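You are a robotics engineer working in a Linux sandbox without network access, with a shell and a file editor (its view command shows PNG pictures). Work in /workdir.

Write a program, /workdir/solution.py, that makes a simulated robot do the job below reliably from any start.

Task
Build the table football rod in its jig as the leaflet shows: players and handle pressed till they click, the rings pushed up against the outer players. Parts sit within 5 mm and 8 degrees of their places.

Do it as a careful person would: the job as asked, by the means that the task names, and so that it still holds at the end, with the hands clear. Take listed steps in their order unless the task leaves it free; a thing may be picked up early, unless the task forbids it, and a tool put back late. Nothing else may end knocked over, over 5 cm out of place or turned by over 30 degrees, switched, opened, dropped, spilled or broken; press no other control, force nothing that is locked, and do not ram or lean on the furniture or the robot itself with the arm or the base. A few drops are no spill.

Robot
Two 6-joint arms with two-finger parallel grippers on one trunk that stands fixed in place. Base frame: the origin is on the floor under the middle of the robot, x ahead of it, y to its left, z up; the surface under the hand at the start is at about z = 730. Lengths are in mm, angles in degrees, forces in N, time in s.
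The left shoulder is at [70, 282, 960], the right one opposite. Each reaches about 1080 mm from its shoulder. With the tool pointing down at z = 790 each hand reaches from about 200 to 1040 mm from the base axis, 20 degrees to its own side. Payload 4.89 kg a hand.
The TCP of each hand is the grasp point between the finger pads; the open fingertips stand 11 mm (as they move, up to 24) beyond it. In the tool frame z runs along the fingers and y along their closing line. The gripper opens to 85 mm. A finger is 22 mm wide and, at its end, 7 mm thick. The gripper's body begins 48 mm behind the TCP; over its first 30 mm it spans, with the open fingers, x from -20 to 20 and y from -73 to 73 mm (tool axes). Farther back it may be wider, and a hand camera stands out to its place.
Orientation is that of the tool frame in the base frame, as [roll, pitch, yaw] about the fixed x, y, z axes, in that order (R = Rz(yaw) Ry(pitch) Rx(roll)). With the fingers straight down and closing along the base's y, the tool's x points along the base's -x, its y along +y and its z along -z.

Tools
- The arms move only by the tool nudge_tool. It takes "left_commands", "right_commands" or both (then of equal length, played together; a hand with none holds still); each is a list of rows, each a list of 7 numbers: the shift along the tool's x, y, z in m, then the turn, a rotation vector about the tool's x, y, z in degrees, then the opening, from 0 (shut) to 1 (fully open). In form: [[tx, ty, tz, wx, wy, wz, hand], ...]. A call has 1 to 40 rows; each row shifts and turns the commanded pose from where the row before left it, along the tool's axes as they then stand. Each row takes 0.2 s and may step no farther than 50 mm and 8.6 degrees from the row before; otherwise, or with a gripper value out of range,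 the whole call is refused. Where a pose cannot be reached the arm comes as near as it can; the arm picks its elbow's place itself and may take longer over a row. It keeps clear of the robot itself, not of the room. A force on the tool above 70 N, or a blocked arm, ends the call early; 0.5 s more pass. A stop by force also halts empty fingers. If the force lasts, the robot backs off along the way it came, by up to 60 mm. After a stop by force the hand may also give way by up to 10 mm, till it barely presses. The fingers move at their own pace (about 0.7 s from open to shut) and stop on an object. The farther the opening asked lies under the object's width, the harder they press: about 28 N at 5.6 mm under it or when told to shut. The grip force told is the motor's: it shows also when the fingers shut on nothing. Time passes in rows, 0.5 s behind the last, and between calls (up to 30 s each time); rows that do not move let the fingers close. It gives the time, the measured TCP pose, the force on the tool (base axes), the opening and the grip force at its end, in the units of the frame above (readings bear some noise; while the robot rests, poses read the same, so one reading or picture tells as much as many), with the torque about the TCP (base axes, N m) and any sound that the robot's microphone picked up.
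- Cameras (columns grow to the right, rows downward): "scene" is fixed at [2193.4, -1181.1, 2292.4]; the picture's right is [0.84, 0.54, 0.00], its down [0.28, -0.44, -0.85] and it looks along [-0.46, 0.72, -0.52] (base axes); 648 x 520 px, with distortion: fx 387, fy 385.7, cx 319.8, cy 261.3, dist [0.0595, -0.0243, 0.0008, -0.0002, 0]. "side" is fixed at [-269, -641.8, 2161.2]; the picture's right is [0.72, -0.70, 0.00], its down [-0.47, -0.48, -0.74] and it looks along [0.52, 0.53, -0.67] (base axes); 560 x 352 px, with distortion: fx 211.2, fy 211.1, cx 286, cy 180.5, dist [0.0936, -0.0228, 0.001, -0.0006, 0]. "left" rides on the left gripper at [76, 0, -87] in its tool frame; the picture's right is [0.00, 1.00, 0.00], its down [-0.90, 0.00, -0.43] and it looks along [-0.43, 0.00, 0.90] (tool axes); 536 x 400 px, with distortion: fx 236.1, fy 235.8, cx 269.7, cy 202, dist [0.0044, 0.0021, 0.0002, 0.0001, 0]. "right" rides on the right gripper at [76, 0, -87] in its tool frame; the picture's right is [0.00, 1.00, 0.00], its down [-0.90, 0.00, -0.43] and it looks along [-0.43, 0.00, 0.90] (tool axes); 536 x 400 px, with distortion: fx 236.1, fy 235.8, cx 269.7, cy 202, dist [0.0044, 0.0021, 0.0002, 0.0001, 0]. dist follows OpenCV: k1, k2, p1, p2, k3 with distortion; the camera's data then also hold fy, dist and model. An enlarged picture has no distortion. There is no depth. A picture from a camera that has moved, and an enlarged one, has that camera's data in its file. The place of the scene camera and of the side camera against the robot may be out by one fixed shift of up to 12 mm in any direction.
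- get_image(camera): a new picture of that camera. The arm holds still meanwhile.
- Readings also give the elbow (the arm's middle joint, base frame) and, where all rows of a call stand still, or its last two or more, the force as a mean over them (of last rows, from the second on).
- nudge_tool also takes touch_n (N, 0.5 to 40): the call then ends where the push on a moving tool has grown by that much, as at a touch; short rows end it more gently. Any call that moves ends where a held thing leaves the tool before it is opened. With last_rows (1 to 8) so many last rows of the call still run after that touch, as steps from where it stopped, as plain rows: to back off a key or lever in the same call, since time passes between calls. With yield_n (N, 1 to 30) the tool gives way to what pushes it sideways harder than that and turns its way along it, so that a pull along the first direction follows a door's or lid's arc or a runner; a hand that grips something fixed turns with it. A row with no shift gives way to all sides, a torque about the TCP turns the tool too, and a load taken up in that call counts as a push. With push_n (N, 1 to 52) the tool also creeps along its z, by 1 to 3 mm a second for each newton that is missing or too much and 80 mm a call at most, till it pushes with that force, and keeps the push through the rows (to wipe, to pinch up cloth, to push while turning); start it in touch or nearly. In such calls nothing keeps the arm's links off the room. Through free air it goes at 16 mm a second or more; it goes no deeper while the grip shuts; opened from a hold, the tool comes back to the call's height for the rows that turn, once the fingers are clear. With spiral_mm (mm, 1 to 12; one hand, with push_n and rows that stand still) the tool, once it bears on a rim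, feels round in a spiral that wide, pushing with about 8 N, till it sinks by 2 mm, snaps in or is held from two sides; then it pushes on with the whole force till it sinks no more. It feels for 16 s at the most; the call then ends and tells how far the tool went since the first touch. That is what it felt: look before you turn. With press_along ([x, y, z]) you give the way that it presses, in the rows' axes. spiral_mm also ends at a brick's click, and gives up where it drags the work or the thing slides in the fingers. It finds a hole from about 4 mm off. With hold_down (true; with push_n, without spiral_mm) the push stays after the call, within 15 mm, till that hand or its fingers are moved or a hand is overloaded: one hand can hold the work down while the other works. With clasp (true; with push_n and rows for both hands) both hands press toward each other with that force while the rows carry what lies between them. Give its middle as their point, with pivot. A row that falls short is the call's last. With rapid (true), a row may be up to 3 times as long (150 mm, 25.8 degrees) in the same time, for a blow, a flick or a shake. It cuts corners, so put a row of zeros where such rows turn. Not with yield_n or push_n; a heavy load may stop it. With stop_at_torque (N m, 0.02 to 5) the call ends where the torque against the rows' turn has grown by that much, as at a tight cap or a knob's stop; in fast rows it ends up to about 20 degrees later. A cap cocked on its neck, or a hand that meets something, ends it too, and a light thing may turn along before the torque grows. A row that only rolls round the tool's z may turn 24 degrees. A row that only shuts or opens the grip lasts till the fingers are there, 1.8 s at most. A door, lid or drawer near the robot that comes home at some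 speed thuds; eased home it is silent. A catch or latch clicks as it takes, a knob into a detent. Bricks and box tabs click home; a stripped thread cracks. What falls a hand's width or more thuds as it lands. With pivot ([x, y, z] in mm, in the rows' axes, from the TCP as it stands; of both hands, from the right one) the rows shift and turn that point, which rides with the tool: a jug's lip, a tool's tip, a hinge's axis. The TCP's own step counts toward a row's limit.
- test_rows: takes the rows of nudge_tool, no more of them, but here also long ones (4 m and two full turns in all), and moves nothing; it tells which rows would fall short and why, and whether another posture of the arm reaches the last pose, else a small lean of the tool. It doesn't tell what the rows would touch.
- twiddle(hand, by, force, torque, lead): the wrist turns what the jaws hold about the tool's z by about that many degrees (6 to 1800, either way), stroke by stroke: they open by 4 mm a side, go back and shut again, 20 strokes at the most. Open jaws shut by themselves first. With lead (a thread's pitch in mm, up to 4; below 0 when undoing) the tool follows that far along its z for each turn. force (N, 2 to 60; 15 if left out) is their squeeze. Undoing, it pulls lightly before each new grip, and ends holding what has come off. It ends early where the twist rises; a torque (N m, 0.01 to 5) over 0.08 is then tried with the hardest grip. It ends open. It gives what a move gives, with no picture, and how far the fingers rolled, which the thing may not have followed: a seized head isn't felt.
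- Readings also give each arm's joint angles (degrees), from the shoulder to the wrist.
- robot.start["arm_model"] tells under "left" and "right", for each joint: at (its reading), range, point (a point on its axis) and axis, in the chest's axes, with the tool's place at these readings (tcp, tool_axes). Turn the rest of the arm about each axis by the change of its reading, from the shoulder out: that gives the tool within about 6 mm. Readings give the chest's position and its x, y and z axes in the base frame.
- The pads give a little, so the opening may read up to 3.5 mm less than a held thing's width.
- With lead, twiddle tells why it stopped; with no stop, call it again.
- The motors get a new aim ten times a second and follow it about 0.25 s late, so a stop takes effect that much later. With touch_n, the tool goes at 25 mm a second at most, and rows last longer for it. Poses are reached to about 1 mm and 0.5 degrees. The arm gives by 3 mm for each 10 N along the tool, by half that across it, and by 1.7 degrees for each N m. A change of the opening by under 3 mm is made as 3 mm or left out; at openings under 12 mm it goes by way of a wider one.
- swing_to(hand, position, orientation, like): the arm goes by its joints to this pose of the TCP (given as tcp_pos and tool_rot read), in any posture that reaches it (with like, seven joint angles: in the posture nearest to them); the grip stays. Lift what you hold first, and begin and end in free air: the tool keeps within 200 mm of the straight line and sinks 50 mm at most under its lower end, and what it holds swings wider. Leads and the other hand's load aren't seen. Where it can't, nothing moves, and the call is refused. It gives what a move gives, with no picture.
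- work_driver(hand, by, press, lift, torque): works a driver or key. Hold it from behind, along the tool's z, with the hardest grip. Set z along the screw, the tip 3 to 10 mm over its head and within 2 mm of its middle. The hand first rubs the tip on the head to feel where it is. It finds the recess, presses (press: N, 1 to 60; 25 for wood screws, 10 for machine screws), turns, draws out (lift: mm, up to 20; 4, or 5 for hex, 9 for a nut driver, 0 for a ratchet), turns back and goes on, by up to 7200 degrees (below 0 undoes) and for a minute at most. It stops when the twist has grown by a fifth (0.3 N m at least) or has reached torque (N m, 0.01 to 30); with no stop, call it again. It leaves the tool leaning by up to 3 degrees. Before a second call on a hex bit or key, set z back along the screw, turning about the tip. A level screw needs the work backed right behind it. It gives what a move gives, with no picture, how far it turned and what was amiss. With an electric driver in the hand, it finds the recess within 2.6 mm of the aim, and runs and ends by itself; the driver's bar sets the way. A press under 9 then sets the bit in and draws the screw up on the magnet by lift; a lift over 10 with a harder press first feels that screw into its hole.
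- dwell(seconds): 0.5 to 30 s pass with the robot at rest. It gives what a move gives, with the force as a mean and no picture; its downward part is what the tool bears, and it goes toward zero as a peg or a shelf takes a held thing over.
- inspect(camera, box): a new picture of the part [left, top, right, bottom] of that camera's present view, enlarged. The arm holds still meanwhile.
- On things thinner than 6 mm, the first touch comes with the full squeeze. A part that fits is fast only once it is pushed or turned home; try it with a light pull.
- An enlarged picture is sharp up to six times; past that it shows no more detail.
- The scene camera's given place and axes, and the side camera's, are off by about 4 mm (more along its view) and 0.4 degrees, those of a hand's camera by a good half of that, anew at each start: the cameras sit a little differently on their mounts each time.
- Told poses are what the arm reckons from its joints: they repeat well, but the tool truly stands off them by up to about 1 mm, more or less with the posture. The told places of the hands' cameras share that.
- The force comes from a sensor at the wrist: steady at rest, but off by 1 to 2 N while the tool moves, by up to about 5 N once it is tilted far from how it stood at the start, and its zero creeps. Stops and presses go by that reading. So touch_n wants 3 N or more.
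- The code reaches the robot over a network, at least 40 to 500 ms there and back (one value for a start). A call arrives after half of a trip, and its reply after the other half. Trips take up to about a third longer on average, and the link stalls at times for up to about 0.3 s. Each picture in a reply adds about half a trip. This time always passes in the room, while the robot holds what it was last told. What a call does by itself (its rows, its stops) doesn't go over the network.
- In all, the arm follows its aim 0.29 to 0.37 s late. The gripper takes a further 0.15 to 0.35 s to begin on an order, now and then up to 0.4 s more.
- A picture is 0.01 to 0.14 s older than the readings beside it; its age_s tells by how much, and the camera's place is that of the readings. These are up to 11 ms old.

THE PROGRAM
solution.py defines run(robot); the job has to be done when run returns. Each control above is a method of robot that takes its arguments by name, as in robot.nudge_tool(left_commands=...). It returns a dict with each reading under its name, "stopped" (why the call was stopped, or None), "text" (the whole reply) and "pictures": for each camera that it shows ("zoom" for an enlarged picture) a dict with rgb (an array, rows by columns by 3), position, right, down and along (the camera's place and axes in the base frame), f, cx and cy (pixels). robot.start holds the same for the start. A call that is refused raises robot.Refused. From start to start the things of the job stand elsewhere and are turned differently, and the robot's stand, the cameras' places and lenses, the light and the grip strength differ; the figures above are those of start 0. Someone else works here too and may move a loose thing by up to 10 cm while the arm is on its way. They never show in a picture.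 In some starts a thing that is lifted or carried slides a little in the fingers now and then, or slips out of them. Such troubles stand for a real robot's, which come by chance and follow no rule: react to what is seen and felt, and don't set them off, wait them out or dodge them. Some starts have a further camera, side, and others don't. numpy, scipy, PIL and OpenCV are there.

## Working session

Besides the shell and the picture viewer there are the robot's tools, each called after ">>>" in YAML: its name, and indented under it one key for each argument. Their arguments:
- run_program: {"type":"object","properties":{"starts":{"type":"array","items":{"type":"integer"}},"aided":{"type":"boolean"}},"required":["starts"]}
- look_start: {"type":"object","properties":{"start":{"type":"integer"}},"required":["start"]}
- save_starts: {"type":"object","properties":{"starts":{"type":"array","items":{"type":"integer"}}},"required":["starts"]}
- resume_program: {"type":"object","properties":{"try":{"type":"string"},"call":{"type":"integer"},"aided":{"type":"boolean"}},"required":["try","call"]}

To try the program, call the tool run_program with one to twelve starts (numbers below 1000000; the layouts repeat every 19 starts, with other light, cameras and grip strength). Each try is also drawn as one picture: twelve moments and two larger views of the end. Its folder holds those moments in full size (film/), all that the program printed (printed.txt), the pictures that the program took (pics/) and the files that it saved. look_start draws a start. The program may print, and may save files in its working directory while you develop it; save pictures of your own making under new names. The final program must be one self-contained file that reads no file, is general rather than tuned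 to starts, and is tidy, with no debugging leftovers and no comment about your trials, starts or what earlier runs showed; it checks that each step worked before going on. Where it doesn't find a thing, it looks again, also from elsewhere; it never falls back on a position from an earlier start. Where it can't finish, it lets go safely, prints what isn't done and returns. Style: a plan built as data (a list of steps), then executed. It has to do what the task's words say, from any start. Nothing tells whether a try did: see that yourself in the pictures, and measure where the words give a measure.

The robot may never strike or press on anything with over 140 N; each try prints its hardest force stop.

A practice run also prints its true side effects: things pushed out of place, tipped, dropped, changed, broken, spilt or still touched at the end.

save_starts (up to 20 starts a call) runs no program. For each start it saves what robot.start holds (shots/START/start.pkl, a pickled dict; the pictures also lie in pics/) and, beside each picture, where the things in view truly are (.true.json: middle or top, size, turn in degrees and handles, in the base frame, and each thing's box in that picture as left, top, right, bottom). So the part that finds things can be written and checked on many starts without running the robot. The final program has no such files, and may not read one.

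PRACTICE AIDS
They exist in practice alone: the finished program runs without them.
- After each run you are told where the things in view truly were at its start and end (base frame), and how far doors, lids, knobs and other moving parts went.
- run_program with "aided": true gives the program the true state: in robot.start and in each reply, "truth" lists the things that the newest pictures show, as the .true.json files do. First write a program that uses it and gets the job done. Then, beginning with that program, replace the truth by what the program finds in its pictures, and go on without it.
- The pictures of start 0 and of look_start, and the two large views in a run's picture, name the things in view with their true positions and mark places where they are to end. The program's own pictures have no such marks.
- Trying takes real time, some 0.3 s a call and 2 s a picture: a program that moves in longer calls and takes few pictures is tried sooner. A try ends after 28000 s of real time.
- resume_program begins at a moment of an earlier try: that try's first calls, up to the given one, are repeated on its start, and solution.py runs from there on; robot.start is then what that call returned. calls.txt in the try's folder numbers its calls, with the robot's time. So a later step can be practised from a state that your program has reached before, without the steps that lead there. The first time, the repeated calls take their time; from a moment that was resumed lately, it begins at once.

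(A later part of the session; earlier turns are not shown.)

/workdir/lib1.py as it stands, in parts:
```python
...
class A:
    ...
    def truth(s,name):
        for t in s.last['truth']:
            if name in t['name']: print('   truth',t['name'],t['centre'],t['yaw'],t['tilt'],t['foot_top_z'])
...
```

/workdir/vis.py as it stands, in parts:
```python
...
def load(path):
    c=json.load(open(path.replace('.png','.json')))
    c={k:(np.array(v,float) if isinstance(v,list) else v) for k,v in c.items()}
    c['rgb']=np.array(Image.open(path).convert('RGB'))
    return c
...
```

```bash
cd /workdir && ls src && cat src/p0_pose.py src/p1_shape.py
```

```text
old_rest.py
p0_pose.py
p1_shape.py
p2_picture.py
p3_sight.py
x_arm0.py
from dataclasses import dataclass

import cv2
import numpy as np
from scipy.spatial.transform import Rotation

TABLE = 730.0
BOARD, PEDESTAL, AXIS = 12.0, 31.0, 45.0    # heights in the jig
GROOVE = 20.0                               # from a shell's middle toward its head
COLLARS = 35.0                              # from the rod's middle to the middle between its collars


# ------------------------------------------------------------------ poses

def frame(shift=(0, 0, 0), turn=(0, 0, 0)):
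    """A 4x4 pose from a shift (mm) and a rotation vector (degrees)."""
    pose = np.eye(4)
    pose[:3, :3] = cv2.Rodrigues(np.radians(np.asarray(turn, float)))[0]
    pose[:3, 3] = shift
    return pose


def level(position, yaw=0.0):
    return frame(position, (0, 0, yaw))


def tool_pose(position, yaw=0.0, tilt=0.0):
    """Fingers down and the camera looking toward `yaw`; a positive tilt swings the camera in over the fingers."""
    return level(position, yaw) @ frame(turn=(0, 180 + tilt, 0))


def raised(pose, by):
    return frame((0, 0, by)) @ pose


def inverse(pose):
    return np.linalg.inv(pose)


def carry(pose, points):
    return np.asarray(points, float) @ pose[:3, :3].T + pose[:3, 3]


def turn_of(pose):
    return Rotation.from_matrix(pose[:3, :3]).as_rotvec(degrees=True)


def yaw_of(pose):
    return np.degrees(np.arctan2(-pose[0, 1], pose[1, 1]))


def distance(a, b):
    return np.linalg.norm(a[:3, 3] - b[:3, 3])


def unit(vectors):
    return vectors / np.maximum(np.linalg.norm(vectors, axis=-1, keepdims=True), 1e-9)


def dot(a, b):
    return (a * b).sum(-1)


# ------------------------------------------------------------------ shapes

class Shape:
    """Short edges to match in pictures, and the solids that hide things or stand in their way."""

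    def __init__(self):
        self.edges = np.zeros((0, 14))    # both ends, the normals of both faces, rounding, shows as a crease
        self.solids = np.zeros((0, 7))    # low corner, high corner, largest radius about x

    def edge(self, a, b, normals, rounding=0.0, crease=False, piece=8.0):
        cuts = np.linspace(a, b, max(1, round(np.linalg.norm(np.subtract(b, a)) / piece)) + 1)
        pieces = [np.r_[p, q, normals[0], normals[1], rounding, crease] for p, q in zip(cuts, cuts[1:])]
        self.edges = np.vstack([self.edges, *pieces])

    def solid(self, low, high, radius=np.inf):
        self.solids = np.vstack([self.solids, np.r_[low, high, radius]])
        return self

    def box(self, xs, ys, zs, rounding, creases=False, piece=8.0):
        low, high = np.array([sorted(xs), sorted(ys), sorted(zs)], float).T
        inner, axes = (low + rounding, high - rounding), np.eye(3)
        for i, j in ((1, 2), (0, 2), (0, 1)):
            for si, sj in ((0, 0), (0, 1), (1, 0), (1, 1)):
                a, b = inner[0].copy(), inner[1].copy()
                a[i] = b[i] = inner[si][i]
                a[j] = b[j] = inner[sj][j]
                self.edge(a, b, (axes[i] * (2 * si - 1), axes[j] * (2 * sj - 1)), rounding, creases, piece)
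        return self.solid(low + 0.3 * (1 + rounding), high - 0.3 * (1 + rounding))

    def mark(self, corners):
        """A flat, upward-facing polygon of another colour."""
        for a, b in zip(corners, np.roll(corners, -1, axis=0)):
            self.edge(a, b, ((0, 0, 1), (0, 0, 1)), crease=True)
        return self

    def dot_mark(self, centre, radius):
        angles = np.arange(8) * np.pi / 4
        return self.mark(centre + 1.04 * radius * np.stack([np.cos(angles), np.sin(angles), 0 * angles], 1))

    def lathe(self, profile, creases=(), piece=8.0, sides=24):
        """A body turned about x; the profile's (x, radius) points run over the outside from low x to high x."""
        angles = np.arange(sides + 1) * 2 * np.pi / sides
        spokes = np.stack([0 * angles, np.cos(angles), np.sin(angles)], 1) * 2 / (1 + np.cos(np.pi / sides))
        middles, axis, faces = unit(spokes[1:] + spokes[:-1]), np.eye(3)[0], []
        for (x0, r0), (x1, r1) in zip(profile, profile[1:]):
            faces.append(unit(middles * (x1 - x0) - axis * (r1 - r0)))
            if x1 - x0 > 1.5:
                self.solid((x0 + 0.01, -r0, -r0), (x1 - 0.01, r0, r0), min(r0, r1) - 0.4)
                for k in range(sides):
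                    self.edge(axis * x0 + spokes[k] * r0, axis * x1 + spokes[k] * r1,
                              (faces[-1][k - 1], faces[-1][k]), piece=piece)
        for n, (x, r) in enumerate(profile[1:-1]):
            for k in range(sides):
                self.edge(axis * x + spokes[k] * r, axis * x + spokes[k + 1] * r,
                          (faces[n][k], faces[n + 1][k]), crease=n + 1 in creases)
        return self

    def outline(self, eye):
        """Both ends of the edges that show from the eye."""
        a, b, first, second = (self.edges[:, k:k + 3] for k in (0, 3, 6, 9))
        sight = unit(eye - (a + b) / 2)
        facing = np.stack([dot(first, sight), dot(second, sight)])
        shown = (facing.prod(0) < 0) | ((facing.min(0) > 0.1) & (self.edges[:, 13] > 0))
        outward = unit(np.cross(b - a, sight))
        outward *= (np.sign(dot(outward, first + second)) * self.edges[:, 12])[:, None]
        return np.stack([a + outward, b + outward])[:, shown]

    def cuts(self, starts, ends):
        """Which of the straight stretches pass through a solid."""
        start, ray = starts[:, None], (ends - starts)[:, None] + 1e-9
        low, high = (self.solids[:, :3] - start) / ray, (self.solids[:, 3:6] - start) / ray
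        enter = np.maximum(np.minimum(low, high).max(-1), 0)
        leave = np.minimum(np.maximum(low, high).min(-1), 1)
        start, ray = start[..., 1:], ray[..., 1:]
        nearest = np.clip(-dot(start, ray) / dot(ray, ray), enter, leave)
        off_axis = np.linalg.norm(start + nearest[..., None] * ray, axis=-1)
        return ((enter < leave) & (off_axis < self.solids[:, 6])).any(1)


def blocked(starts, ends, bodies):
    """Which stretches pass through one of the bodies, each a shape and its pose."""
    hit = np.zeros(len(starts), bool)
    for shape, pose in bodies:
        hit |= shape.cuts(carry(inverse(pose), starts), carry(inverse(pose), ends))
    return hit


def fingertip(opening):
    """How far the fingertips stand beyond the TCP."""
    return float(np.interp(opening, [0, 25, 35, 51, 70, 85], [24.1, 24.0, 23.5, 21.0, 16.5, 11.3]))


def gripper_shape(opening):
    shape, tip, half = Shape(), fingertip(opening), opening / 2
    for x, ys, zs in ((12.5, (half - 0.7, half + 10), (tip - 40, tip + 1)),
                      (13, (half, half + 17), (tip - 45, tip - 10)),
                      (17, (half + 2, half + 36), (-60, tip - 30)),
                      (22, (half * 0.3 + 5, 80), (-60, tip - 44))):
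        shape.solid((-x, ys[0], zs[0]), (x, ys[1], zs[1])).solid((-x, -ys[1], zs[0]), (x, -ys[0], zs[1]))
    return shape.solid((-38, -75, -130), (38, 75, -45))


def jig_shape():
    """x runs toward the players' heads and y to the left, from the table under the middle player."""
    shape = Shape().box((-73.9, 70), (-224.6, 224.6), (0, BOARD), 1, piece=16)
    for y in (-190, 0, 190):
        shape.box((-19.2, 43.5), (y - 16.2, y + 16.2), (2, PEDESTAL), 0.3, creases=True, piece=11)
        for end, mouth, half in ((-65.3, -35.7, 12.9), (65.3, 46.6, 11.0)):
            shape.box((end, end * 1.073), (y - half - 6.8, y + half + 6.8), (2, 40), 1, piece=12)
            for side in (-1, 1):
                shape.box((end, mouth), (y + side * half, y + side * (half + 6.8)), (2, 40), 1, piece=12)
    for x, y in ((-19.5, -125), (-19.5, 125), (55.4, -125), (55.4, 125)):
        shape.dot_mark((x, y, BOARD + 0.6), 4)
    return shape


def shell_shape(front):
    """x runs from the boot to the head; the origin lies under the middle."""
    shape, cuts = Shape(), (-64, -47.6, -31.8, -20, 0, 42.7, 64)
    depths = (13.5, 9.3, 9.3, 14, 14, 9.8) if front else (9.5, 9, 9, 14, 14, 9)
    for xs, half, depth in zip(zip(cuts, cuts[1:]), (12, 9.9, 10.35, 13.9, 16.9, 9.3), depths):
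        shape.box(xs, (-half, half), (0, depth) if front else (14 - depth, 14), 2)
    if front:
        return shape.mark([(23.9, -14.6, 14.1), (31, -14.6, 14.1), (31, 14.6, 14.1), (23.9, 14.6, 14.1)])
    return shape


def ring_shape(radius, length):
    h, bore = length / 2, 9.1
    return Shape().lathe([(1 - h, bore), (-h, bore), (-h, radius - 0.8), (0.8 - h, radius), (h - 0.8, radius),
                          (h, radius - 0.8), (h, bore), (h - 1, bore)], creases=(1, 6), piece=6)


def rod_shape():
    """The collars lie toward -x."""
    shape = Shape().lathe([(-300, 0), (-300, 7), (-299, 8), (299, 8), (300, 7), (300, 0)], piece=25)
    for x in (-COLLARS - 19.25, -COLLARS + 19.25):
        shape.lathe([(x - 1, 8), (x - 1, 10.5), (x + 1, 10.5), (x + 1, 8)])
    return shape


def handle_shape():
    """The mouth lies toward -x."""
    return Shape().lathe([(-49, 8.6), (-50, 8.6), (-50, 15), (-46, 16.2), (-40, 15.5), (-34, 13.4), (-28, 13.8),
                          (-10, 14.9), (10, 16), (25, 15.9), (40, 15.6), (47, 13.5), (50, 10.3), (50, 0)], creases=(1,))
```

```bash
cd /workdir && cat src/p2_picture.py src/p3_sight.py src/x_arm0.py dev.py t1.py
```

```text
# ------------------------------------------------------------------ matching shapes to pictures

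class Picture:
    """A hand camera's picture. `mount` is the camera's offset from its told place, shared by all its pictures."""

    def __init__(self, data, mount, gripper):
        self.rgb = np.asarray(data["rgb"], np.float32)
        self.told = frame(data["position"])
        axes = np.column_stack([data["right"], data["down"], data["along"]])
        self.told[:3, :3] = Rotation.from_matrix(axes).as_matrix()
        self.mount, self.gripper = mount, gripper
        self.focal = np.array([data["f"], data.get("fy", data["f"])], float)
        self.centre = np.array([data["cx"], data["cy"]], float)
        self.dist = data.get("dist", np.zeros(5))
        self.tone = cv2.GaussianBlur(np.log(self.rgb + 25), (0, 0), 0.7)

    @property
    def pose(self):
        return self.told @ self.mount

    def project(self, points):
        local = carry(inverse(self.pose), points)
        x, y = np.moveaxis(local[..., :2] / np.maximum(local[..., 2:], 1), -1, 0)
        k1, k2, p1, p2, k3 = self.dist
        r2 = np.minimum(x * x + y * y, 2.2)
        scale = 1 + r2 * (k1 + r2 * (k2 + r2 * k3))
        bent = np.stack([x * scale + 2 * p1 * x * y + p2 * (r2 + 2 * x * x),
                         y * scale + 2 * p2 * x * y + p1 * (r2 + 2 * y * y)], -1)
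        return self.centre + self.focal * bent

    def sees(self, points, hiders=()):
        pixels = self.project(points)
        seen = ((pixels > 2) & (pixels < np.array(self.rgb.shape[1::-1]) - 3)).all(-1)
        seen[seen] = ~blocked(points[seen], self.pose[:3, 3], [self.gripper, *hiders])
        return seen

    @staticmethod
    def sample(image, pixels):
        flat = pixels.reshape(-1, pixels.shape[-2], 2).astype(np.float32)
        values = cv2.remap(image, flat, None, cv2.INTER_LINEAR, borderMode=cv2.BORDER_REPLICATE)
        return values.reshape(*pixels.shape[:-1], -1)

    def visible_edges(self, shape, pose, hiders):
        a, b = carry(pose, shape.outline(carry(inverse(pose), self.pose[:3, 3])))
        hiders = [(shape, pose), *hiders]
        keep = self.sees(0.8 * a + 0.2 * b, hiders) & self.sees(0.2 * a + 0.8 * b, hiders)
        keep &= np.linalg.norm(self.project(a) - self.project(b), axis=1) > 1
        return a[keep], b[keep]

    def across_edges(self, a, b, pose, offsets, width):
        """The step in colour at offsets (mm) across each edge a-b, the size of a pixel there, and how the
        edge's offset changes with small moves of the shape at `pose` and of the camera."""
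        middle, pa, pb = (a + b) / 2, self.project(a), self.project(b)
        normal = unit(pb - pa)[:, ::-1] * [1, -1]
        pixel = np.maximum(carry(inverse(self.pose), middle)[:, 2], 30) / self.focal[0]
        line = pa[:, None] + np.linspace(0.1, 0.9, 7)[:, None] * (pb - pa)[:, None]
        grid = line[:, :, None] + offsets[:, None] * (normal / pixel[:, None])[:, None, None]
        reach = (np.maximum(0.7, width / pixel)[:, None] * normal)[:, None, None]
        step = (self.sample(self.tone, grid + reach) - self.sample(self.tone, grid - reach)).mean(1)
        moves = [about @ frame(d[:3], d[3:]) @ inverse(about)
                 for about, size in ((pose, 0.01), (self.pose, -0.01)) for d in np.eye(6) * size]
        slopes = [dot(self.project(carry(move, middle)) - self.project(middle), normal) * pixel / 0.01 for move in moves]
        return np.linalg.norm(step, axis=-1), pixel, np.stack(slopes, 1)


def locate(pictures, shape, guess, loose, hiders=(), loose_mount=(0, 0, 0, 0, 0, 0)):
    """Matches a shape's edges, starting from a guess with the spreads `loose` (mm and degrees, in its own axes).

    Gives the pose and the share of edges that are borne out. With `loose_mount` it also corrects the camera's mount.
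    """
    spread, state = np.r_[loose, loose_mount].astype(float), np.zeros(12)
    mount, chance = pictures[0].mount.copy(), np.random.default_rng(0)

    def apply():
        shift = state * spread
        pictures[0].mount[:] = mount @ frame(shift[6:9], shift[9:])
        return guess @ frame(shift[:3], shift[3:6])

    def measure(offsets, width):
        pose = apply()
        edges = [(picture, *picture.visible_edges(shape, pose, hiders)) for picture in pictures]
        found = [picture.across_edges(a, b, pose, offsets, width) for picture, a, b in edges if len(a)]
        if sum(len(steps) for steps, _, _ in found) < 6:
            raise LookupError
        steps, pixel, slopes = (np.concatenate(values) for values in zip(*found))
        return steps, pixel, slopes * spread

    try:
        _, pixel, slopes = measure(np.zeros(1), 0.2)
        doubt, fine = np.sqrt((slopes ** 2).sum(1).mean()), max(0.3, 0.5 * np.median(pixel))
        for scale in (1.0, 0.5, 0.25, 0.12):
            if doubt * scale > fine:
                offsets = np.linspace(-1, 1, 61) * 3 * doubt * scale
                steps, _, slopes = measure(offsets, 0.2 + 0.15 * doubt * scale)
                tries = chance.normal(size=(4000, 12)) * scale * np.linspace(0, 1, 4000)[:, None] ** 0.2
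                index = np.clip(np.rint(30 + tries @ slopes.T / (offsets[1] - offsets[0])), 0, 60).astype(int)
                score = np.log1p(steps / 0.1)[np.arange(len(steps)), index].mean(1)
                state += tries[np.argmax(score - 0.01 * (((state + tries) ** 2) * (spread > 0)).sum(1))]
        for reach in np.array([4.0, 2.5, 2.0]) * fine:
            offsets = np.linspace(-1.3, 1.3, 27) * reach
            steps, pixel, slopes = measure(offsets, 0.2)
            found, weight = strongest_steps(steps, offsets, reach)
            noise, change = np.hypot(0.15, 0.25 * pixel), np.zeros(12)
            for softness in (3.0, 2.0, 1.5, 1.2, 1.0, 1.0):
                miss = (found - slopes @ change) / noise
                trust = 0.3 * weight / noise ** 2 / (1 + (miss / softness) ** 2)
                normal = slopes.T @ (slopes * trust[:, None]) + np.eye(12)
                change = np.linalg.solve(normal, slopes.T @ (trust * found) - state)
            state += change
    except LookupError:
        state[:] = 0
        return apply(), 0.0
    return apply(), float(np.mean(weight * (np.abs(miss) < 2.2)))


def strongest_steps(steps, offsets, reach):
    """For each edge the offset of its best peak, and how clear that is (0 to 1)."""
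    inner = steps[:, 1:-1]
    peaks = (inner >= steps[:, :-2]) & (inner > steps[:, 2:])
    score = peaks * np.sqrt(inner) * np.exp(-0.7 * (offsets[1:-1] / reach) ** 2)
    best, rows = score.argmax(1) + 1, np.arange(len(steps))
    before, top, after = (steps[rows, best + k] for k in (-1, 0, 1))
    between = np.clip(0.5 * (before - after) / np.minimum(before - 2 * top + after, -1e-9), -1, 1)
    return offsets[best] + between * (offsets[1] - offsets[0]), (score.max(1) > 0) * top ** 2 / (top ** 2 + 0.06 ** 2)


# ------------------------------------------------------------------ spotting things by their colours

def ramp(value, low, high):
    return np.clip((value - low) / (high - low), 0, 1)


def colour_shares(picture):
    """How much each pixel looks like each material, judged against the green of the table so that light cancels."""
    red, green, blue = np.moveaxis(np.log(cv2.GaussianBlur(picture.rgb, (0, 0), 0.7) + 8), -1, 0)
    table = (green - red > 0.15) & (green - blue > 0.03) & (green > np.log(45))
    a, b, light = (value - (np.median(value[table]) if table.sum() > 500 else usual)
                   for value, usual in ((red - green, -0.35), (blue - green, -0.22), (green, np.log(135))))
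    hue, shade = a + 0.33 * b, light - 1.1 * b    # both stay the same in a shadow
    woody = ramp(hue, 0.2, 0.35) * ramp(hue, 1.1, 0.85)
    return {"green": ramp(hue, 0.32, 0.18) * ramp(b, 0.3, 0.15),
            "red": ramp(hue, 0.75, 1.15) * ramp(light + a, -0.6, -0.2),
            "white": ramp(light + b, -0.6, 0.9) * ramp(hue, 0.1, 0.25) * ramp(hue, 1.2, 0.7),
            "black": ramp(light + np.maximum(np.maximum(a - 0.45, b - 0.25), 0), -0.25, -0.65) * ramp(shade, -0.5, -0.9),
            "blue": ramp(b - a, 0.35, 0.65),
            "wood": woody * ramp(shade, -0.5, -0.1),
            "brown": ramp(hue, 0.35, 0.5) * ramp(hue, 1.2, 0.95) * ramp(shade, 0.15, -0.2) * ramp(shade, -1.3, -0.9)}


class TopView:
    """The colour shares on a level plane, each spot from the picture that looks at it most steeply."""

    CORNER, SIZE, CELL = np.array([100.0, -860.0]), (440, 800), 2.0

    def __init__(self, pictures, height):
        self.height, self.steepness, self.shares = height, np.zeros(self.SIZE), {}
        spots = np.moveaxis(np.indices(self.SIZE), 0, -1) * self.CELL + self.CORNER
        spots = np.dstack([spots, np.full(self.SIZE, height)])
        for picture in pictures:
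            some = spots[2::4, 2::4]
            seen = picture.sees(some.reshape(-1, 3)).reshape(some.shape[:2])
            steepness = np.kron(seen, np.ones((4, 4))) * unit(picture.pose[:3, 3] - spots)[..., 2]
            better, pixels = steepness > np.maximum(self.steepness, 0.6), picture.project(spots)
            self.steepness[better] = steepness[better]
            for name, share in colour_shares(picture).items():
                share = cv2.GaussianBlur(picture.sample(share, pixels)[..., 0], (0, 0), 0.8)
                self.shares.setdefault(name, np.full(self.SIZE, np.nan, np.float32))[better] = share[better]

    def mean(self, colour, cells, points, yaw):
        """The mean share at the points of a thing that stands turned by `yaw` at each of the cells; NaN if unseen."""
        shifts = np.rint(points @ level((0, 0, 0), yaw)[:2, :2].T / self.CELL).astype(int) @ (self.SIZE[1], 1)
        values = self.shares[colour].take((cells @ (self.SIZE[1], 1))[:, None] + shifts, mode="clip")
        count = np.isfinite(values).sum(1)
        return np.where(count >= 0.5 * len(points), np.nansum(values, 1) / np.maximum(count, 1), np.nan)

    def spot(self, looks, yaws, least, apart):
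        """Where the looks fit best: (score, pose) pairs. The first look's colour lies at the thing's origin."""
        cells = np.argwhere(self.shares[looks[0][0]] > 0.4)
        cells = cells[(cells % max(1, int(np.sqrt(len(cells) / 4000))) == 0).all(1)]
        scores = np.zeros((len(cells), len(yaws)))
        for k, yaw in enumerate(yaws):
            for colour, inside, outsides in looks:
                around = np.fmax.reduce([np.zeros(len(cells))] + [self.mean(colour, cells, o, yaw) for o in outsides])
                scores[:, k] += np.nan_to_num(self.mean(colour, cells, inside, yaw) - around) / len(looks)
        found, best = [], scores.max(1)
        while len(cells) and best.max() > least:
            k = best.argmax()
            found.append((best[k], level([*cells[k] * self.CELL + self.CORNER, self.height], yaws[scores[k].argmax()])))
            best[np.linalg.norm(cells - cells[k], axis=1) * self.CELL < apart] = 0
        return found


def patch(xs, ys, counts=(4, 4)):
    return np.array([(x, y) for x in np.linspace(*xs, counts[0]) for y in np.linspace(*ys, counts[1])])


def block(colour, xs, half, ends=True):
    """The look of a block of one colour with less of it at its sides, and beyond its ends."""
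    inner = (xs[0] + 3, xs[1] - 3)
    outsides = [patch(inner, (y, y), (5, 1)) for y in (-half - 8, half + 8)]
    outsides += [patch((x, x), (4 - half, half - 4), (1, 5)) for x in (xs[0] - 7, xs[1] + 7) if ends]
    return colour, patch(inner, (3 - half, half - 3), (max(3, int(xs[1] - xs[0]) // 8), 5)), outsides


class Arm:
    def __init__(self, robot, side):
        self.robot, self.side = robot, side
        start = robot.start
        self.base = np.array(start["arm_model"][side]["point"][0][:2]) + start["chest position"][:2]
        self.read(start)
        self.opening = min(self.width, 85)

    def read(self, reply):
        self.pose = frame(reply[self.side + "_tcp_pos"])
        self.pose[:3, :3] = Rotation.from_euler("xyz", reply[self.side + "_tool_rot"], degrees=True).as_matrix()
        self.width = reply[self.side + "_grip_width"]
        self.reply = reply

    def heading(self, pose):
        azimuth = np.degrees(np.arctan2(*(pose[:2, 3] - self.base)[::-1]))
        yaw = np.degrees(np.arctan2(-pose[0, 1], pose[1, 1]))
        return azimuth + (yaw - azimuth + 180) % 360 - 180

    def rows(self, poses, step=45.0, turn=7.5):
        rows, last = [], self.pose
        for start, goal in zip([self.pose, *poses], poses):
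            swing, shift = self.heading(goal) - self.heading(start), goal[:3, 3] - start[:3, 3]
            rest = turn_of(inverse(start) @ frame(turn=(0, 0, -swing)) @ goal)
            count = int(max(np.linalg.norm(shift) / step, (abs(swing) + np.linalg.norm(rest)) / turn)) + 1
            for share in np.arange(1, count + 1) / count:
                pose = frame(turn=(0, 0, swing * share)) @ start @ frame(turn=rest * share)
                pose[:3, 3] = start[:3, 3] + shift * share
                change, last = inverse(last) @ pose, pose
                rows.append(np.r_[change[:3, 3] / 1000, turn_of(change), self.opening / 85].tolist())
        return rows

    def go(self, *poses, step=45.0, **options):
        rows = self.rows(poses, step)
        for first in range(0, len(rows), 40):
            self.read(self.robot.nudge_tool(**{self.side + "_commands": rows[first:first + 40]}, **options))
        e=np.linalg.norm(self.pose[:3,3]-poses[-1][:3,3])
        if e>2: print('short',self.side,poses[-1][:3,3],e,[t for t in self.reply['text'].split('\n') if not t.startswith(('left','right','chest','head','clock'))])
def run(robot):
    import json
    A={s:Arm(robot,s) for s in ('left','right')}
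    T={}
    def note(r):
        for t in r.get('truth',[]): T[(t['name'],tuple(t['centre']))]=t
    note(robot.start)
    for s,a in A.items():
        p=a.pose.copy(); p[2,3]=max(p[2,3],1040)
        a.go(p,tool_pose([450,520*(1 if s=='left' else -1),1040],0,15))
    for s,views in (('right',[(450,-520),(730,-520),(730,-130),(450,-130)]),('left',[(730,260),(450,260)])):
        a=A[s]
        for x,y in views:
            a.go(tool_pose([x,y,1040],0,15)); note(robot.get_image(camera=s))
        rod=[t for t in T.values() if t['name']=='football rod'][0]['centre']
        J=np.array([rod[0]-176,rod[1]+40,730]); g=1 if s=='left' else -1
        for (x,y,z),yaw,tilt in (((10,100*g,160),0,0),((0,100*g+40,150),90,0),((0,100*g,110),0,35),((0,100*g-40,150),-90,0)):
            a.go(tool_pose(J+[x,y,z],yaw,tilt)); robot.get_image(camera=s)
        a.go(tool_pose([400,560*g,1000],0,0))
    json.dump(list(T.values()),open('truth.json','w'))
import glob,json,os,re,time,sys
import vis
for f in sorted(glob.glob('/workdir/src/p[0-4]_*.py')): exec(compile(open(f).read(),f,'exec'))
np.set_printoptions(suppress=True,precision=2,linewidth=200)
MOUNT=np.eye(4); MOUNT[:3,:3]=Rotation.from_matrix(np.array([[0,1,0],[-.9028,0,-.4301],[-.4301,0,.9028]]).T).as_matrix(); MOUNT[:3,3]=[75.5,0,-87.1]
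def getpic(path,mount=None,opening=85):
    p=Picture(vis.load(path),np.eye(4) if mount is None else mount,None); p.gripper=(gripper_shape(opening),p.told@inverse(MOUNT)); p.path=path
    return p
def survey(n):
    fs=sorted(f for f in glob.glob(f'runs/018_start{n}/pics/0*.png') if not f.split('/')[-1].startswith('000'))
    M={'left':np.eye(4),'right':np.eye(4)}
    P=[getpic(f,M['left' if 'left' in f else 'right']) for f in fs]
    return [P[i] for i in (0,1,2,3,8,9)],P[4:8],P[10:14],json.load(open(f'runs/018_start{n}/truth.json'))
def draw(p,bodies,scale=1.5,gamma=.7):
    im=cv2.resize((255*(p.rgb/255.)**gamma).astype(np.uint8),None,fx=scale,fy=scale,interpolation=cv2.INTER_CUBIC)
    for k,(s,T) in enumerate(bodies):
        a,b=p.visible_edges(s,T,bodies[:k]+bodies[k+1:])
        for u,v in zip(p.project(a*.8+b*.2),p.project(a*.2+b*.8)):
            f=lambda q: tuple(int(round(c*16)) for c in ((q+.5)*scale-.5))
            cv2.line(im,f(u),f(v),(0,255,255),1,cv2.LINE_AA,4)
    return im
def six(T): return np.r_[T[:3,3],turn_of(T)]
from dev import *
JIG=jig_shape()
for n in range(10):
    S,R,L,T=survey(n); t=time.time()
    rod=[t for t in T if t['name']=='football rod'][0]['centre']; J=np.array([rod[0]-176.,rod[1]+40,730])
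    v=TopView(S[:4],TABLE+14)
    m=(v.shares['wood']+v.shares['brown']>.4).astype(np.uint8)
    m=cv2.morphologyEx(cv2.morphologyEx(m,cv2.MORPH_CLOSE,np.ones((3,3))),cv2.MORPH_OPEN,np.ones((1,1)))
    look=[('wood',np.vstack([patch((-62,58),(-212,212),(2,12)),patch((-40,40),(-212,212),(4,2)),patch((0,0),(-140,140),(1,6))]),[patch((x,x),(-212,212),(1,12)) for x in (-86,82)]+[patch((-62,58),(y,y),(6,1)) for y in (-237,237)])]
    f=v.spot(look,np.arange(-30,31,2.),.3,100)
    print(n,'%.1fs'%(time.time()-t),[(round(float(s),2),(P[:2,3]-J[:2]).tolist(),round(yaw_of(P))) for s,P in f][:3])
    g=f[0][1].copy(); g[2,3]=TABLE
    g,sup=locate(S[:4],JIG,g,(5,5,0,0,0,1)); print('   far',six(level(-J)@g),round(sup,2))
    for ps in (R,L):
        t=time.time()
        p,sup=locate(ps,JIG,g,(3,3,2,.1,.1,.5),loose_mount=(2,2,3,.3,.3,.3)); p2,sup2=locate(ps,JIG,p,(1,1,1,.1,.1,.3),loose_mount=(1,1,1,.2,.2,.2))
        print('   cal',six(level(-J)@p),round(sup,2),six(level(-J)@p2),round(sup2,2),six(ps[0].mount),'%.1fs'%(time.time()-t))
```

```bash
cd /workdir && cat vis.py mont.py && ls runs/018_start0 runs/018_start0/pics && python3 -c "
import json
for t in json.load(open('runs/018_start0/truth.json')): print(t)
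" && ls shots | head -30
```

```text
import numpy as np, json, cv2
from PIL import Image
def load(path):
    c=json.load(open(path.replace('.png','.json')))
    c={k:(np.array(v,float) if isinstance(v,list) else v) for k,v in c.items()}
    c['rgb']=np.array(Image.open(path).convert('RGB'))
    return c
def proj(c,P):
    d=np.asarray(P,float)-c['position']
    z=d@c['along']; x=d@c['right']/z; y=d@c['down']/z
    if 'dist' in c:
        k1,k2,p1,p2,k3=c['dist']; r2=x*x+y*y; k=1+k1*r2+k2*r2*r2+k3*r2**3
        x,y=x*k+2*p1*x*y+p2*(r2+2*x*x), y*k+p1*(r2+2*y*y)+2*p2*x*y
    return np.stack([c['cx']+c['f']*x,c['cy']+c.get('fy',c['f'])*y],-1)
def ortho(c,o,a,b,ar,br,res,grid=10):
    """plane through o with axes a (image right), b (image up)"""
    A=np.arange(ar[0],ar[1],res); Bv=np.arange(br[1],br[0],-res)
    P=np.array(o,float)+A[None,:,None]*np.array(a,float)+Bv[:,None,None]*np.array(b,float)
    uv=proj(c,P).astype(np.float32)
    im=cv2.remap(c['rgb'],uv[...,0],uv[...,1],cv2.INTER_CUBIC)
    im=(255*(im/255.)**0.7).astype(np.uint8)
    if grid:
        ov=im.copy()
        for x in np.arange(np.ceil(ar[0]/grid)*grid,ar[1],grid):
            u=int(round((x-ar[0])/res)); cv2.line(ov,(u,0),(u,im.shape[0]),(0,255,255),1); 
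        for y in np.arange(np.ceil(br[0]/grid)*grid,br[1],grid):
            v=int(round((br[1]-y)/res)); cv2.line(ov,(0,v),(im.shape[1],v),(0,255,255),1)
        im=cv2.addWeighted(im,.75,ov,.25,0)
        for x in np.arange(np.ceil(ar[0]/grid)*grid,ar[1],grid):
            u=int(round((x-ar[0])/res)); cv2.putText(im,str(int(x)),(u+1,10),0,.33,(255,255,0),1)
        for y in np.arange(np.ceil(br[0]/grid)*grid,br[1],grid):
            v=int(round((br[1]-y)/res)); cv2.putText(im,str(int(y)),(0,v-1),0,.33,(255,255,0),1)
    return im
def save(p,ims,cols=1):
    h=max(i.shape[0] for i in ims); w=max(i.shape[1] for i in ims)
    W=np.zeros((h*((len(ims)+cols-1)//cols),w*cols,3),np.uint8)
    for k,i in enumerate(ims):
        if i.ndim==2: i=np.stack([i]*3,-1)
        W[k//cols*h:k//cols*h+i.shape[0],k%cols*w:k%cols*w+i.shape[1]]=i
    Image.fromarray(W).save(p)
import sys
from PIL import Image
out,cols,rotf=sys.argv[1],int(sys.argv[2]),int(sys.argv[3]); fs=sys.argv[4:]
ims=[Image.open(f).convert('RGB') for f in fs]
w=max(i.width for i in ims);h=max(i.height for i in ims)
W=Image.new('RGB',(w*cols,h*((len(ims)+cols-1)//cols)))
for k,i in enumerate(ims): W.paste(i.rotate(180) if rotf else i,(k%cols*w,k//cols*h))
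W.save(out)
runs/018_start0:
calls.txt
film
film.png
pics
printed.txt
solution.py
truth.json

runs/018_start0/pics:
000_left.json
000_left.png
000_right.json
000_right.png
000_scene.json
000_scene.png
000_side.json
000_side.png
005_right.json
005_right.png
007_right.json
007_right.png
010_right.json
010_right.png
012_right.json
012_right.png
015_right.json
015_right.png
017_right.json
017_right.png
020_right.json
020_right.png
022_right.json
022_right.png
027_left.json
027_left.png
029_left.json
029_left.png
032_left.json
032_left.png
034_left.json
034_left.png
037_left.json
037_left.png
040_left.json
040_left.png
{'name': 'player back shell', 'centre': [520.0, 353.0, 739.0], 'size': [34.0, 128.0, 18.0], 'yaw': -62.0, 'tilt': 0, 'foot_top_z': [730.0, 748.0]}
{'name': 'player back shell', 'centre': [617.0, -378.0, 739.0], 'size': [34.0, 128.0, 18.0], 'yaw': -135.0, 'tilt': 0, 'foot_top_z': [730.0, 748.0]}
{'name': 'player back shell', 'centre': [499.0, -356.0, 739.0], 'size': [34.0, 128.0, 18.0], 'yaw': 172.0, 'tilt': 0, 'foot_top_z': [730.0, 748.0]}
{'name': 'football rod', 'centre': [781.0, -80.0, 758.0], 'size': [21.0, 21.0, 600.0], 'yaw': 0.0, 'tilt': 90, 'foot_top_z': [747.0, 769.0]}
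{'name': 'spacer', 'centre': [722.0, 74.0, 749.0], 'size': [30.0, 30.0, 12.0], 'yaw': 0.0, 'tilt': 90, 'foot_top_z': [733.0, 764.0]}
{'name': 'buffer', 'centre': [722.0, -74.0, 751.0], 'size': [34.0, 34.0, 28.0], 'yaw': 91.0, 'tilt': 90, 'foot_top_z': [734.0, 768.0]}
{'name': 'spacer', 'centre': [722.0, 149.0, 749.0], 'size': [30.0, 30.0, 12.0], 'yaw': 0.0, 'tilt': 90, 'foot_top_z': [733.0, 764.0]}
{'name': 'buffer', 'centre': [722.0, -139.0, 751.0], 'size': [34.0, 34.0, 28.0], 'yaw': -90.0, 'tilt': 90, 'foot_top_z': [734.0, 768.0]}
{'name': 'bearing', 'centre': [722.0, 5.0, 753.0], 'size': [36.0, 36.0, 20.0], 'yaw': 180.0, 'tilt': 90, 'foot_top_z': [735.0, 771.0]}
{'name': 'player front shell', 'centre': [658.0, 320.0, 737.0], 'size': [34.0, 128.0, 14.0], 'yaw': 35.0, 'tilt': 0, 'foot_top_z': [730.0, 744.0]}
{'name': 'player front shell', 'centre': [468.0, -1.0, 737.0], 'size': [34.0, 128.0, 14.0], 'yaw': 134.0, 'tilt': 0, 'foot_top_z': [730.0, 744.0]}
{'name': 'player front shell', 'centre': [548.0, -565.0, 737.0], 'size': [34.0, 128.0, 14.0], 'yaw': -18.0, 'tilt': 0, 'foot_top_z': [730.0, 744.0]}
{'name': 'rod handle', 'centre': [722.0, -255.0, 750.0], 'size': [32.0, 32.0, 100.0], 'yaw': -2.0, 'tilt': 90, 'foot_top_z': [734.0, 766.0]}
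{'name': 'leaflet', 'centre': [963.0, 23.0, 863.0], 'size': [420.0, 193.0, 265.0], 'yaw': -92.0, 'tilt': 0, 'foot_top_z': [730.0, 995.0]}
0
1
10
11
12
13
14
15
16
17
18
2
3
4
5
6
7
8
9
```

View /workdir/start0/pics/000_scene.png

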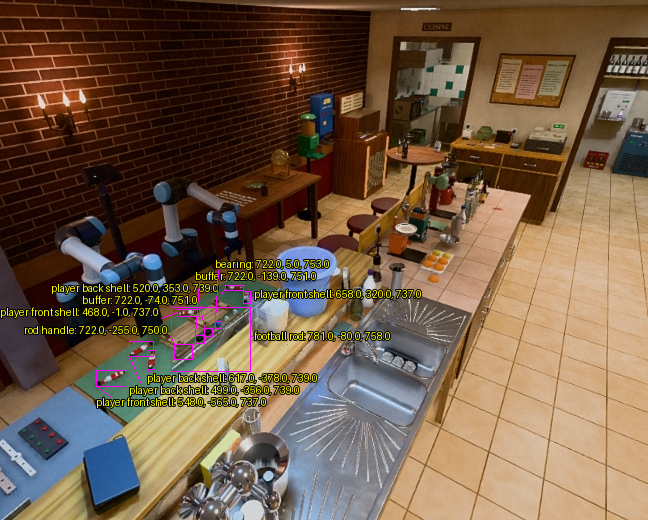

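```bash
cd /workdir && python3 mont.py /tmp/a.png 3 1 runs/018_start0/pics/0{05,07,10,12}_right.png runs/018_start0/pics/0{27,29}_left.png && python3 mont.py /tmp/b.png 2 1 runs/018_start0/pics/0{15,17,20,22}_right.png
```

```text
(no output)
```

View /tmp/a.png

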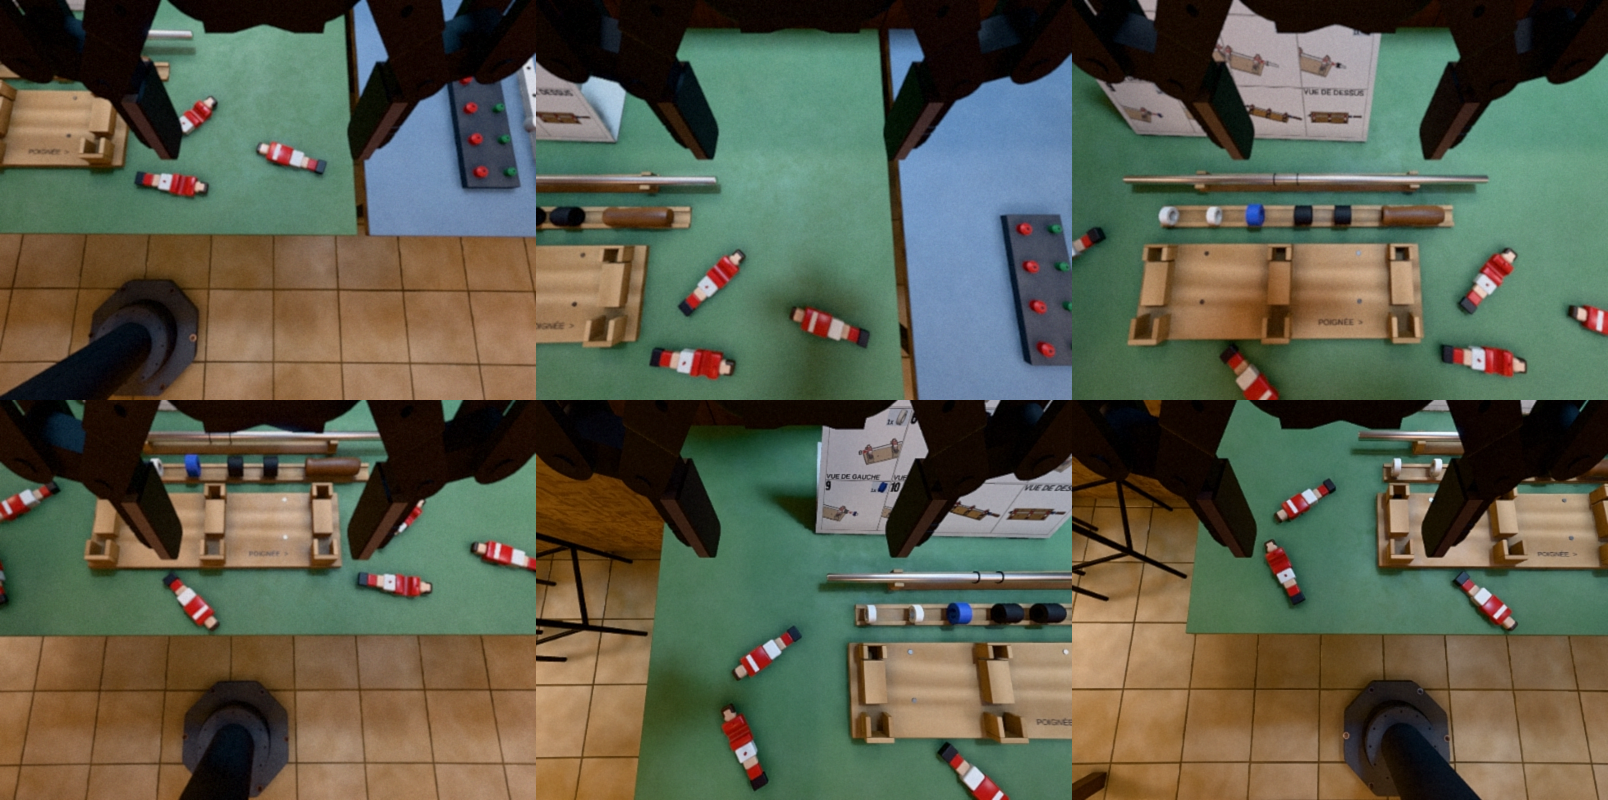

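View /tmp/b.png

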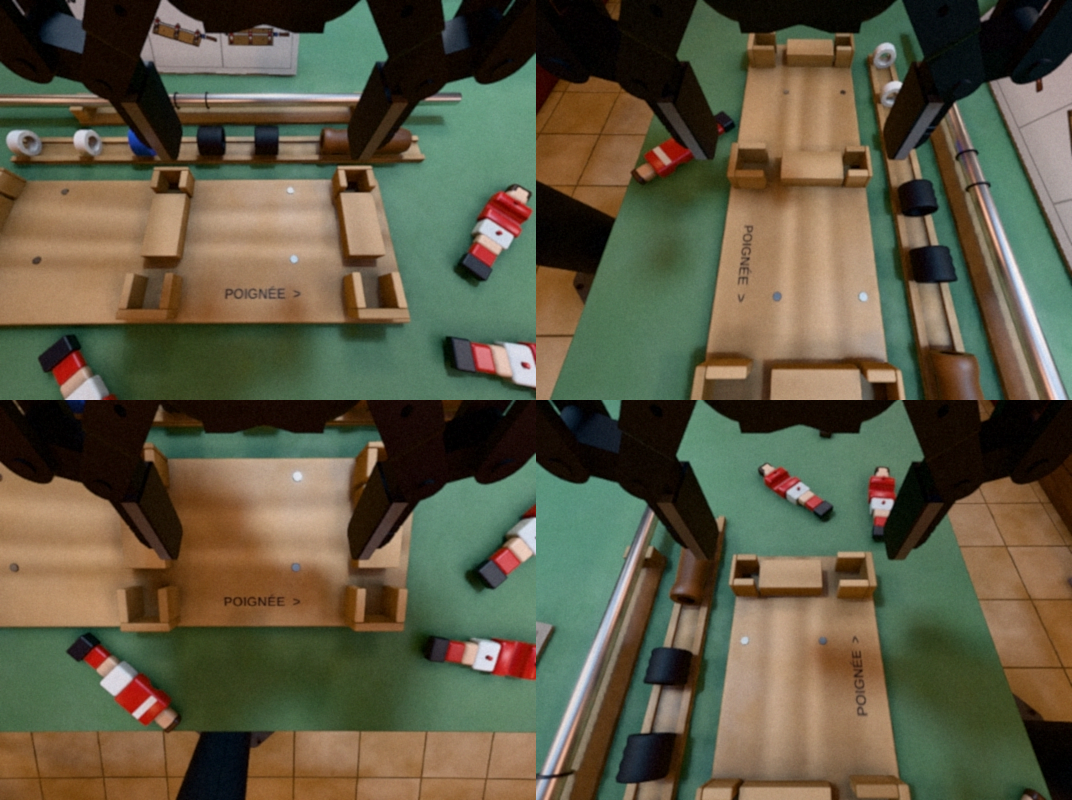

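```bash
cd /workdir && ls runs | tr '\n' ' '; echo; ls runs/013*/pics | grep png | tr '\n' ' '; echo; ls runs/015*/pics | grep png | tr '\n' ' '; echo; ls runs/017*/pics | grep png | tr '\n' ' '; echo; ls runs/014*/pics | grep png | tr '\n' ' '; cat lay.py
```

```text
002_start1 003_start1 004_start1 005_start1 006_start1 007_start1 008_start1 009_start1 010_start1 011_start1 012_start1 013_start1 014_start1 015_start1 016_start1 017_start1 018_start0 018_start1 018_start2 018_start3 018_start4 018_start5 018_start6 018_start7 018_start8 018_start9 
000_left.png 000_right.png 000_scene.png 000_side.png 006_zoom.png 010_right.png 015_zoom.png 020_right.png 025_zoom.png 029_right.png 034_zoom.png 039_right.png 044_zoom.png 048_right.png 053_zoom.png 058_right.png 063_zoom.png 068_right.png 073_zoom.png 078_zoom.png 083_zoom.png 088_zoom.png 093_zoom.png 098_zoom.png 103_zoom.png 109_zoom.png 114_zoom.png 118_zoom.png 123_zoom.png 128_zoom.png 133_zoom.png 138_zoom.png 142_zoom.png 147_zoom.png 152_zoom.png 156_zoom.png 161_zoom.png 166_zoom.png 170_zoom.png 175_zoom.png 179_zoom.png 
178_zoom.png 184_zoom.png 198_zoom.png 209_zoom.png 223_zoom.png 234_zoom.png 247_zoom.png 258_zoom.png 271_zoom.png 282_zoom.png 
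167_right.png 176_right.png 179_right.png 184_right.png 185_zoom.png 199_right.png 
000_left.png 000_right.png 000_scene.png 000_side.png 019_zoom.png 043_zoom.png 064_zoom.png 081_zoom.png 106_zoom.png 136_zoom.png 160_zoom.png 163_right.png import json,pickle,numpy as np,glob
np.set_printoptions(suppress=True,precision=1)
for n in range(19):
    T={}
    for f in glob.glob(f'shots/{n}/pics/*.true.json'):
        for t in json.load(open(f))['things']: T[(t['name'],tuple(t['centre']))]=t
    T=list(T.values()); s=pickle.load(open(f'shots/{n}/start.pkl','rb'))
    rod=[t for t in T if t['name']=='football rod'][0]['centre']; lf=[t for t in T if t['name']=='leaflet']
    if not lf: print(n,'no leaflet in truth',rod); continue
    lf=lf[0]
    a=np.radians(lf['yaw']); u=np.array([np.cos(a),np.sin(a)]); v=np.array([-u[1],u[0]])
    c=np.array(lf['centre'][:2]); cs=[c+i*210*u+j*96.5*v for i in(-1,1) for j in(-1,1)]
    def d(p): q=np.array(p[:2])-c; return np.hypot(max(0,abs(q@u)-210),max(0,abs(q@v)-96.5))
    sh=[t for t in T if 'shell' in t['name']]
    print(n,'rod',rod[:2],'leaf',lf['centre'][:2],lf['yaw'],'minx-rx %.0f'%(min(p[0] for p in cs)-rod[0]),'d(rod) %.0f'%d(rod),'shell d',sorted(int(d(t['centre'])) for t in sh)[:2],'chest',s['chest position'],np.round(s['chest axes'][0],3),np.array(s['arm_model']['left'][0]['point']) if isinstance(s['arm_model']['left'],list) else '')
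print(s['arm_model']['left']); print(s.keys()); print(s['text'])
```

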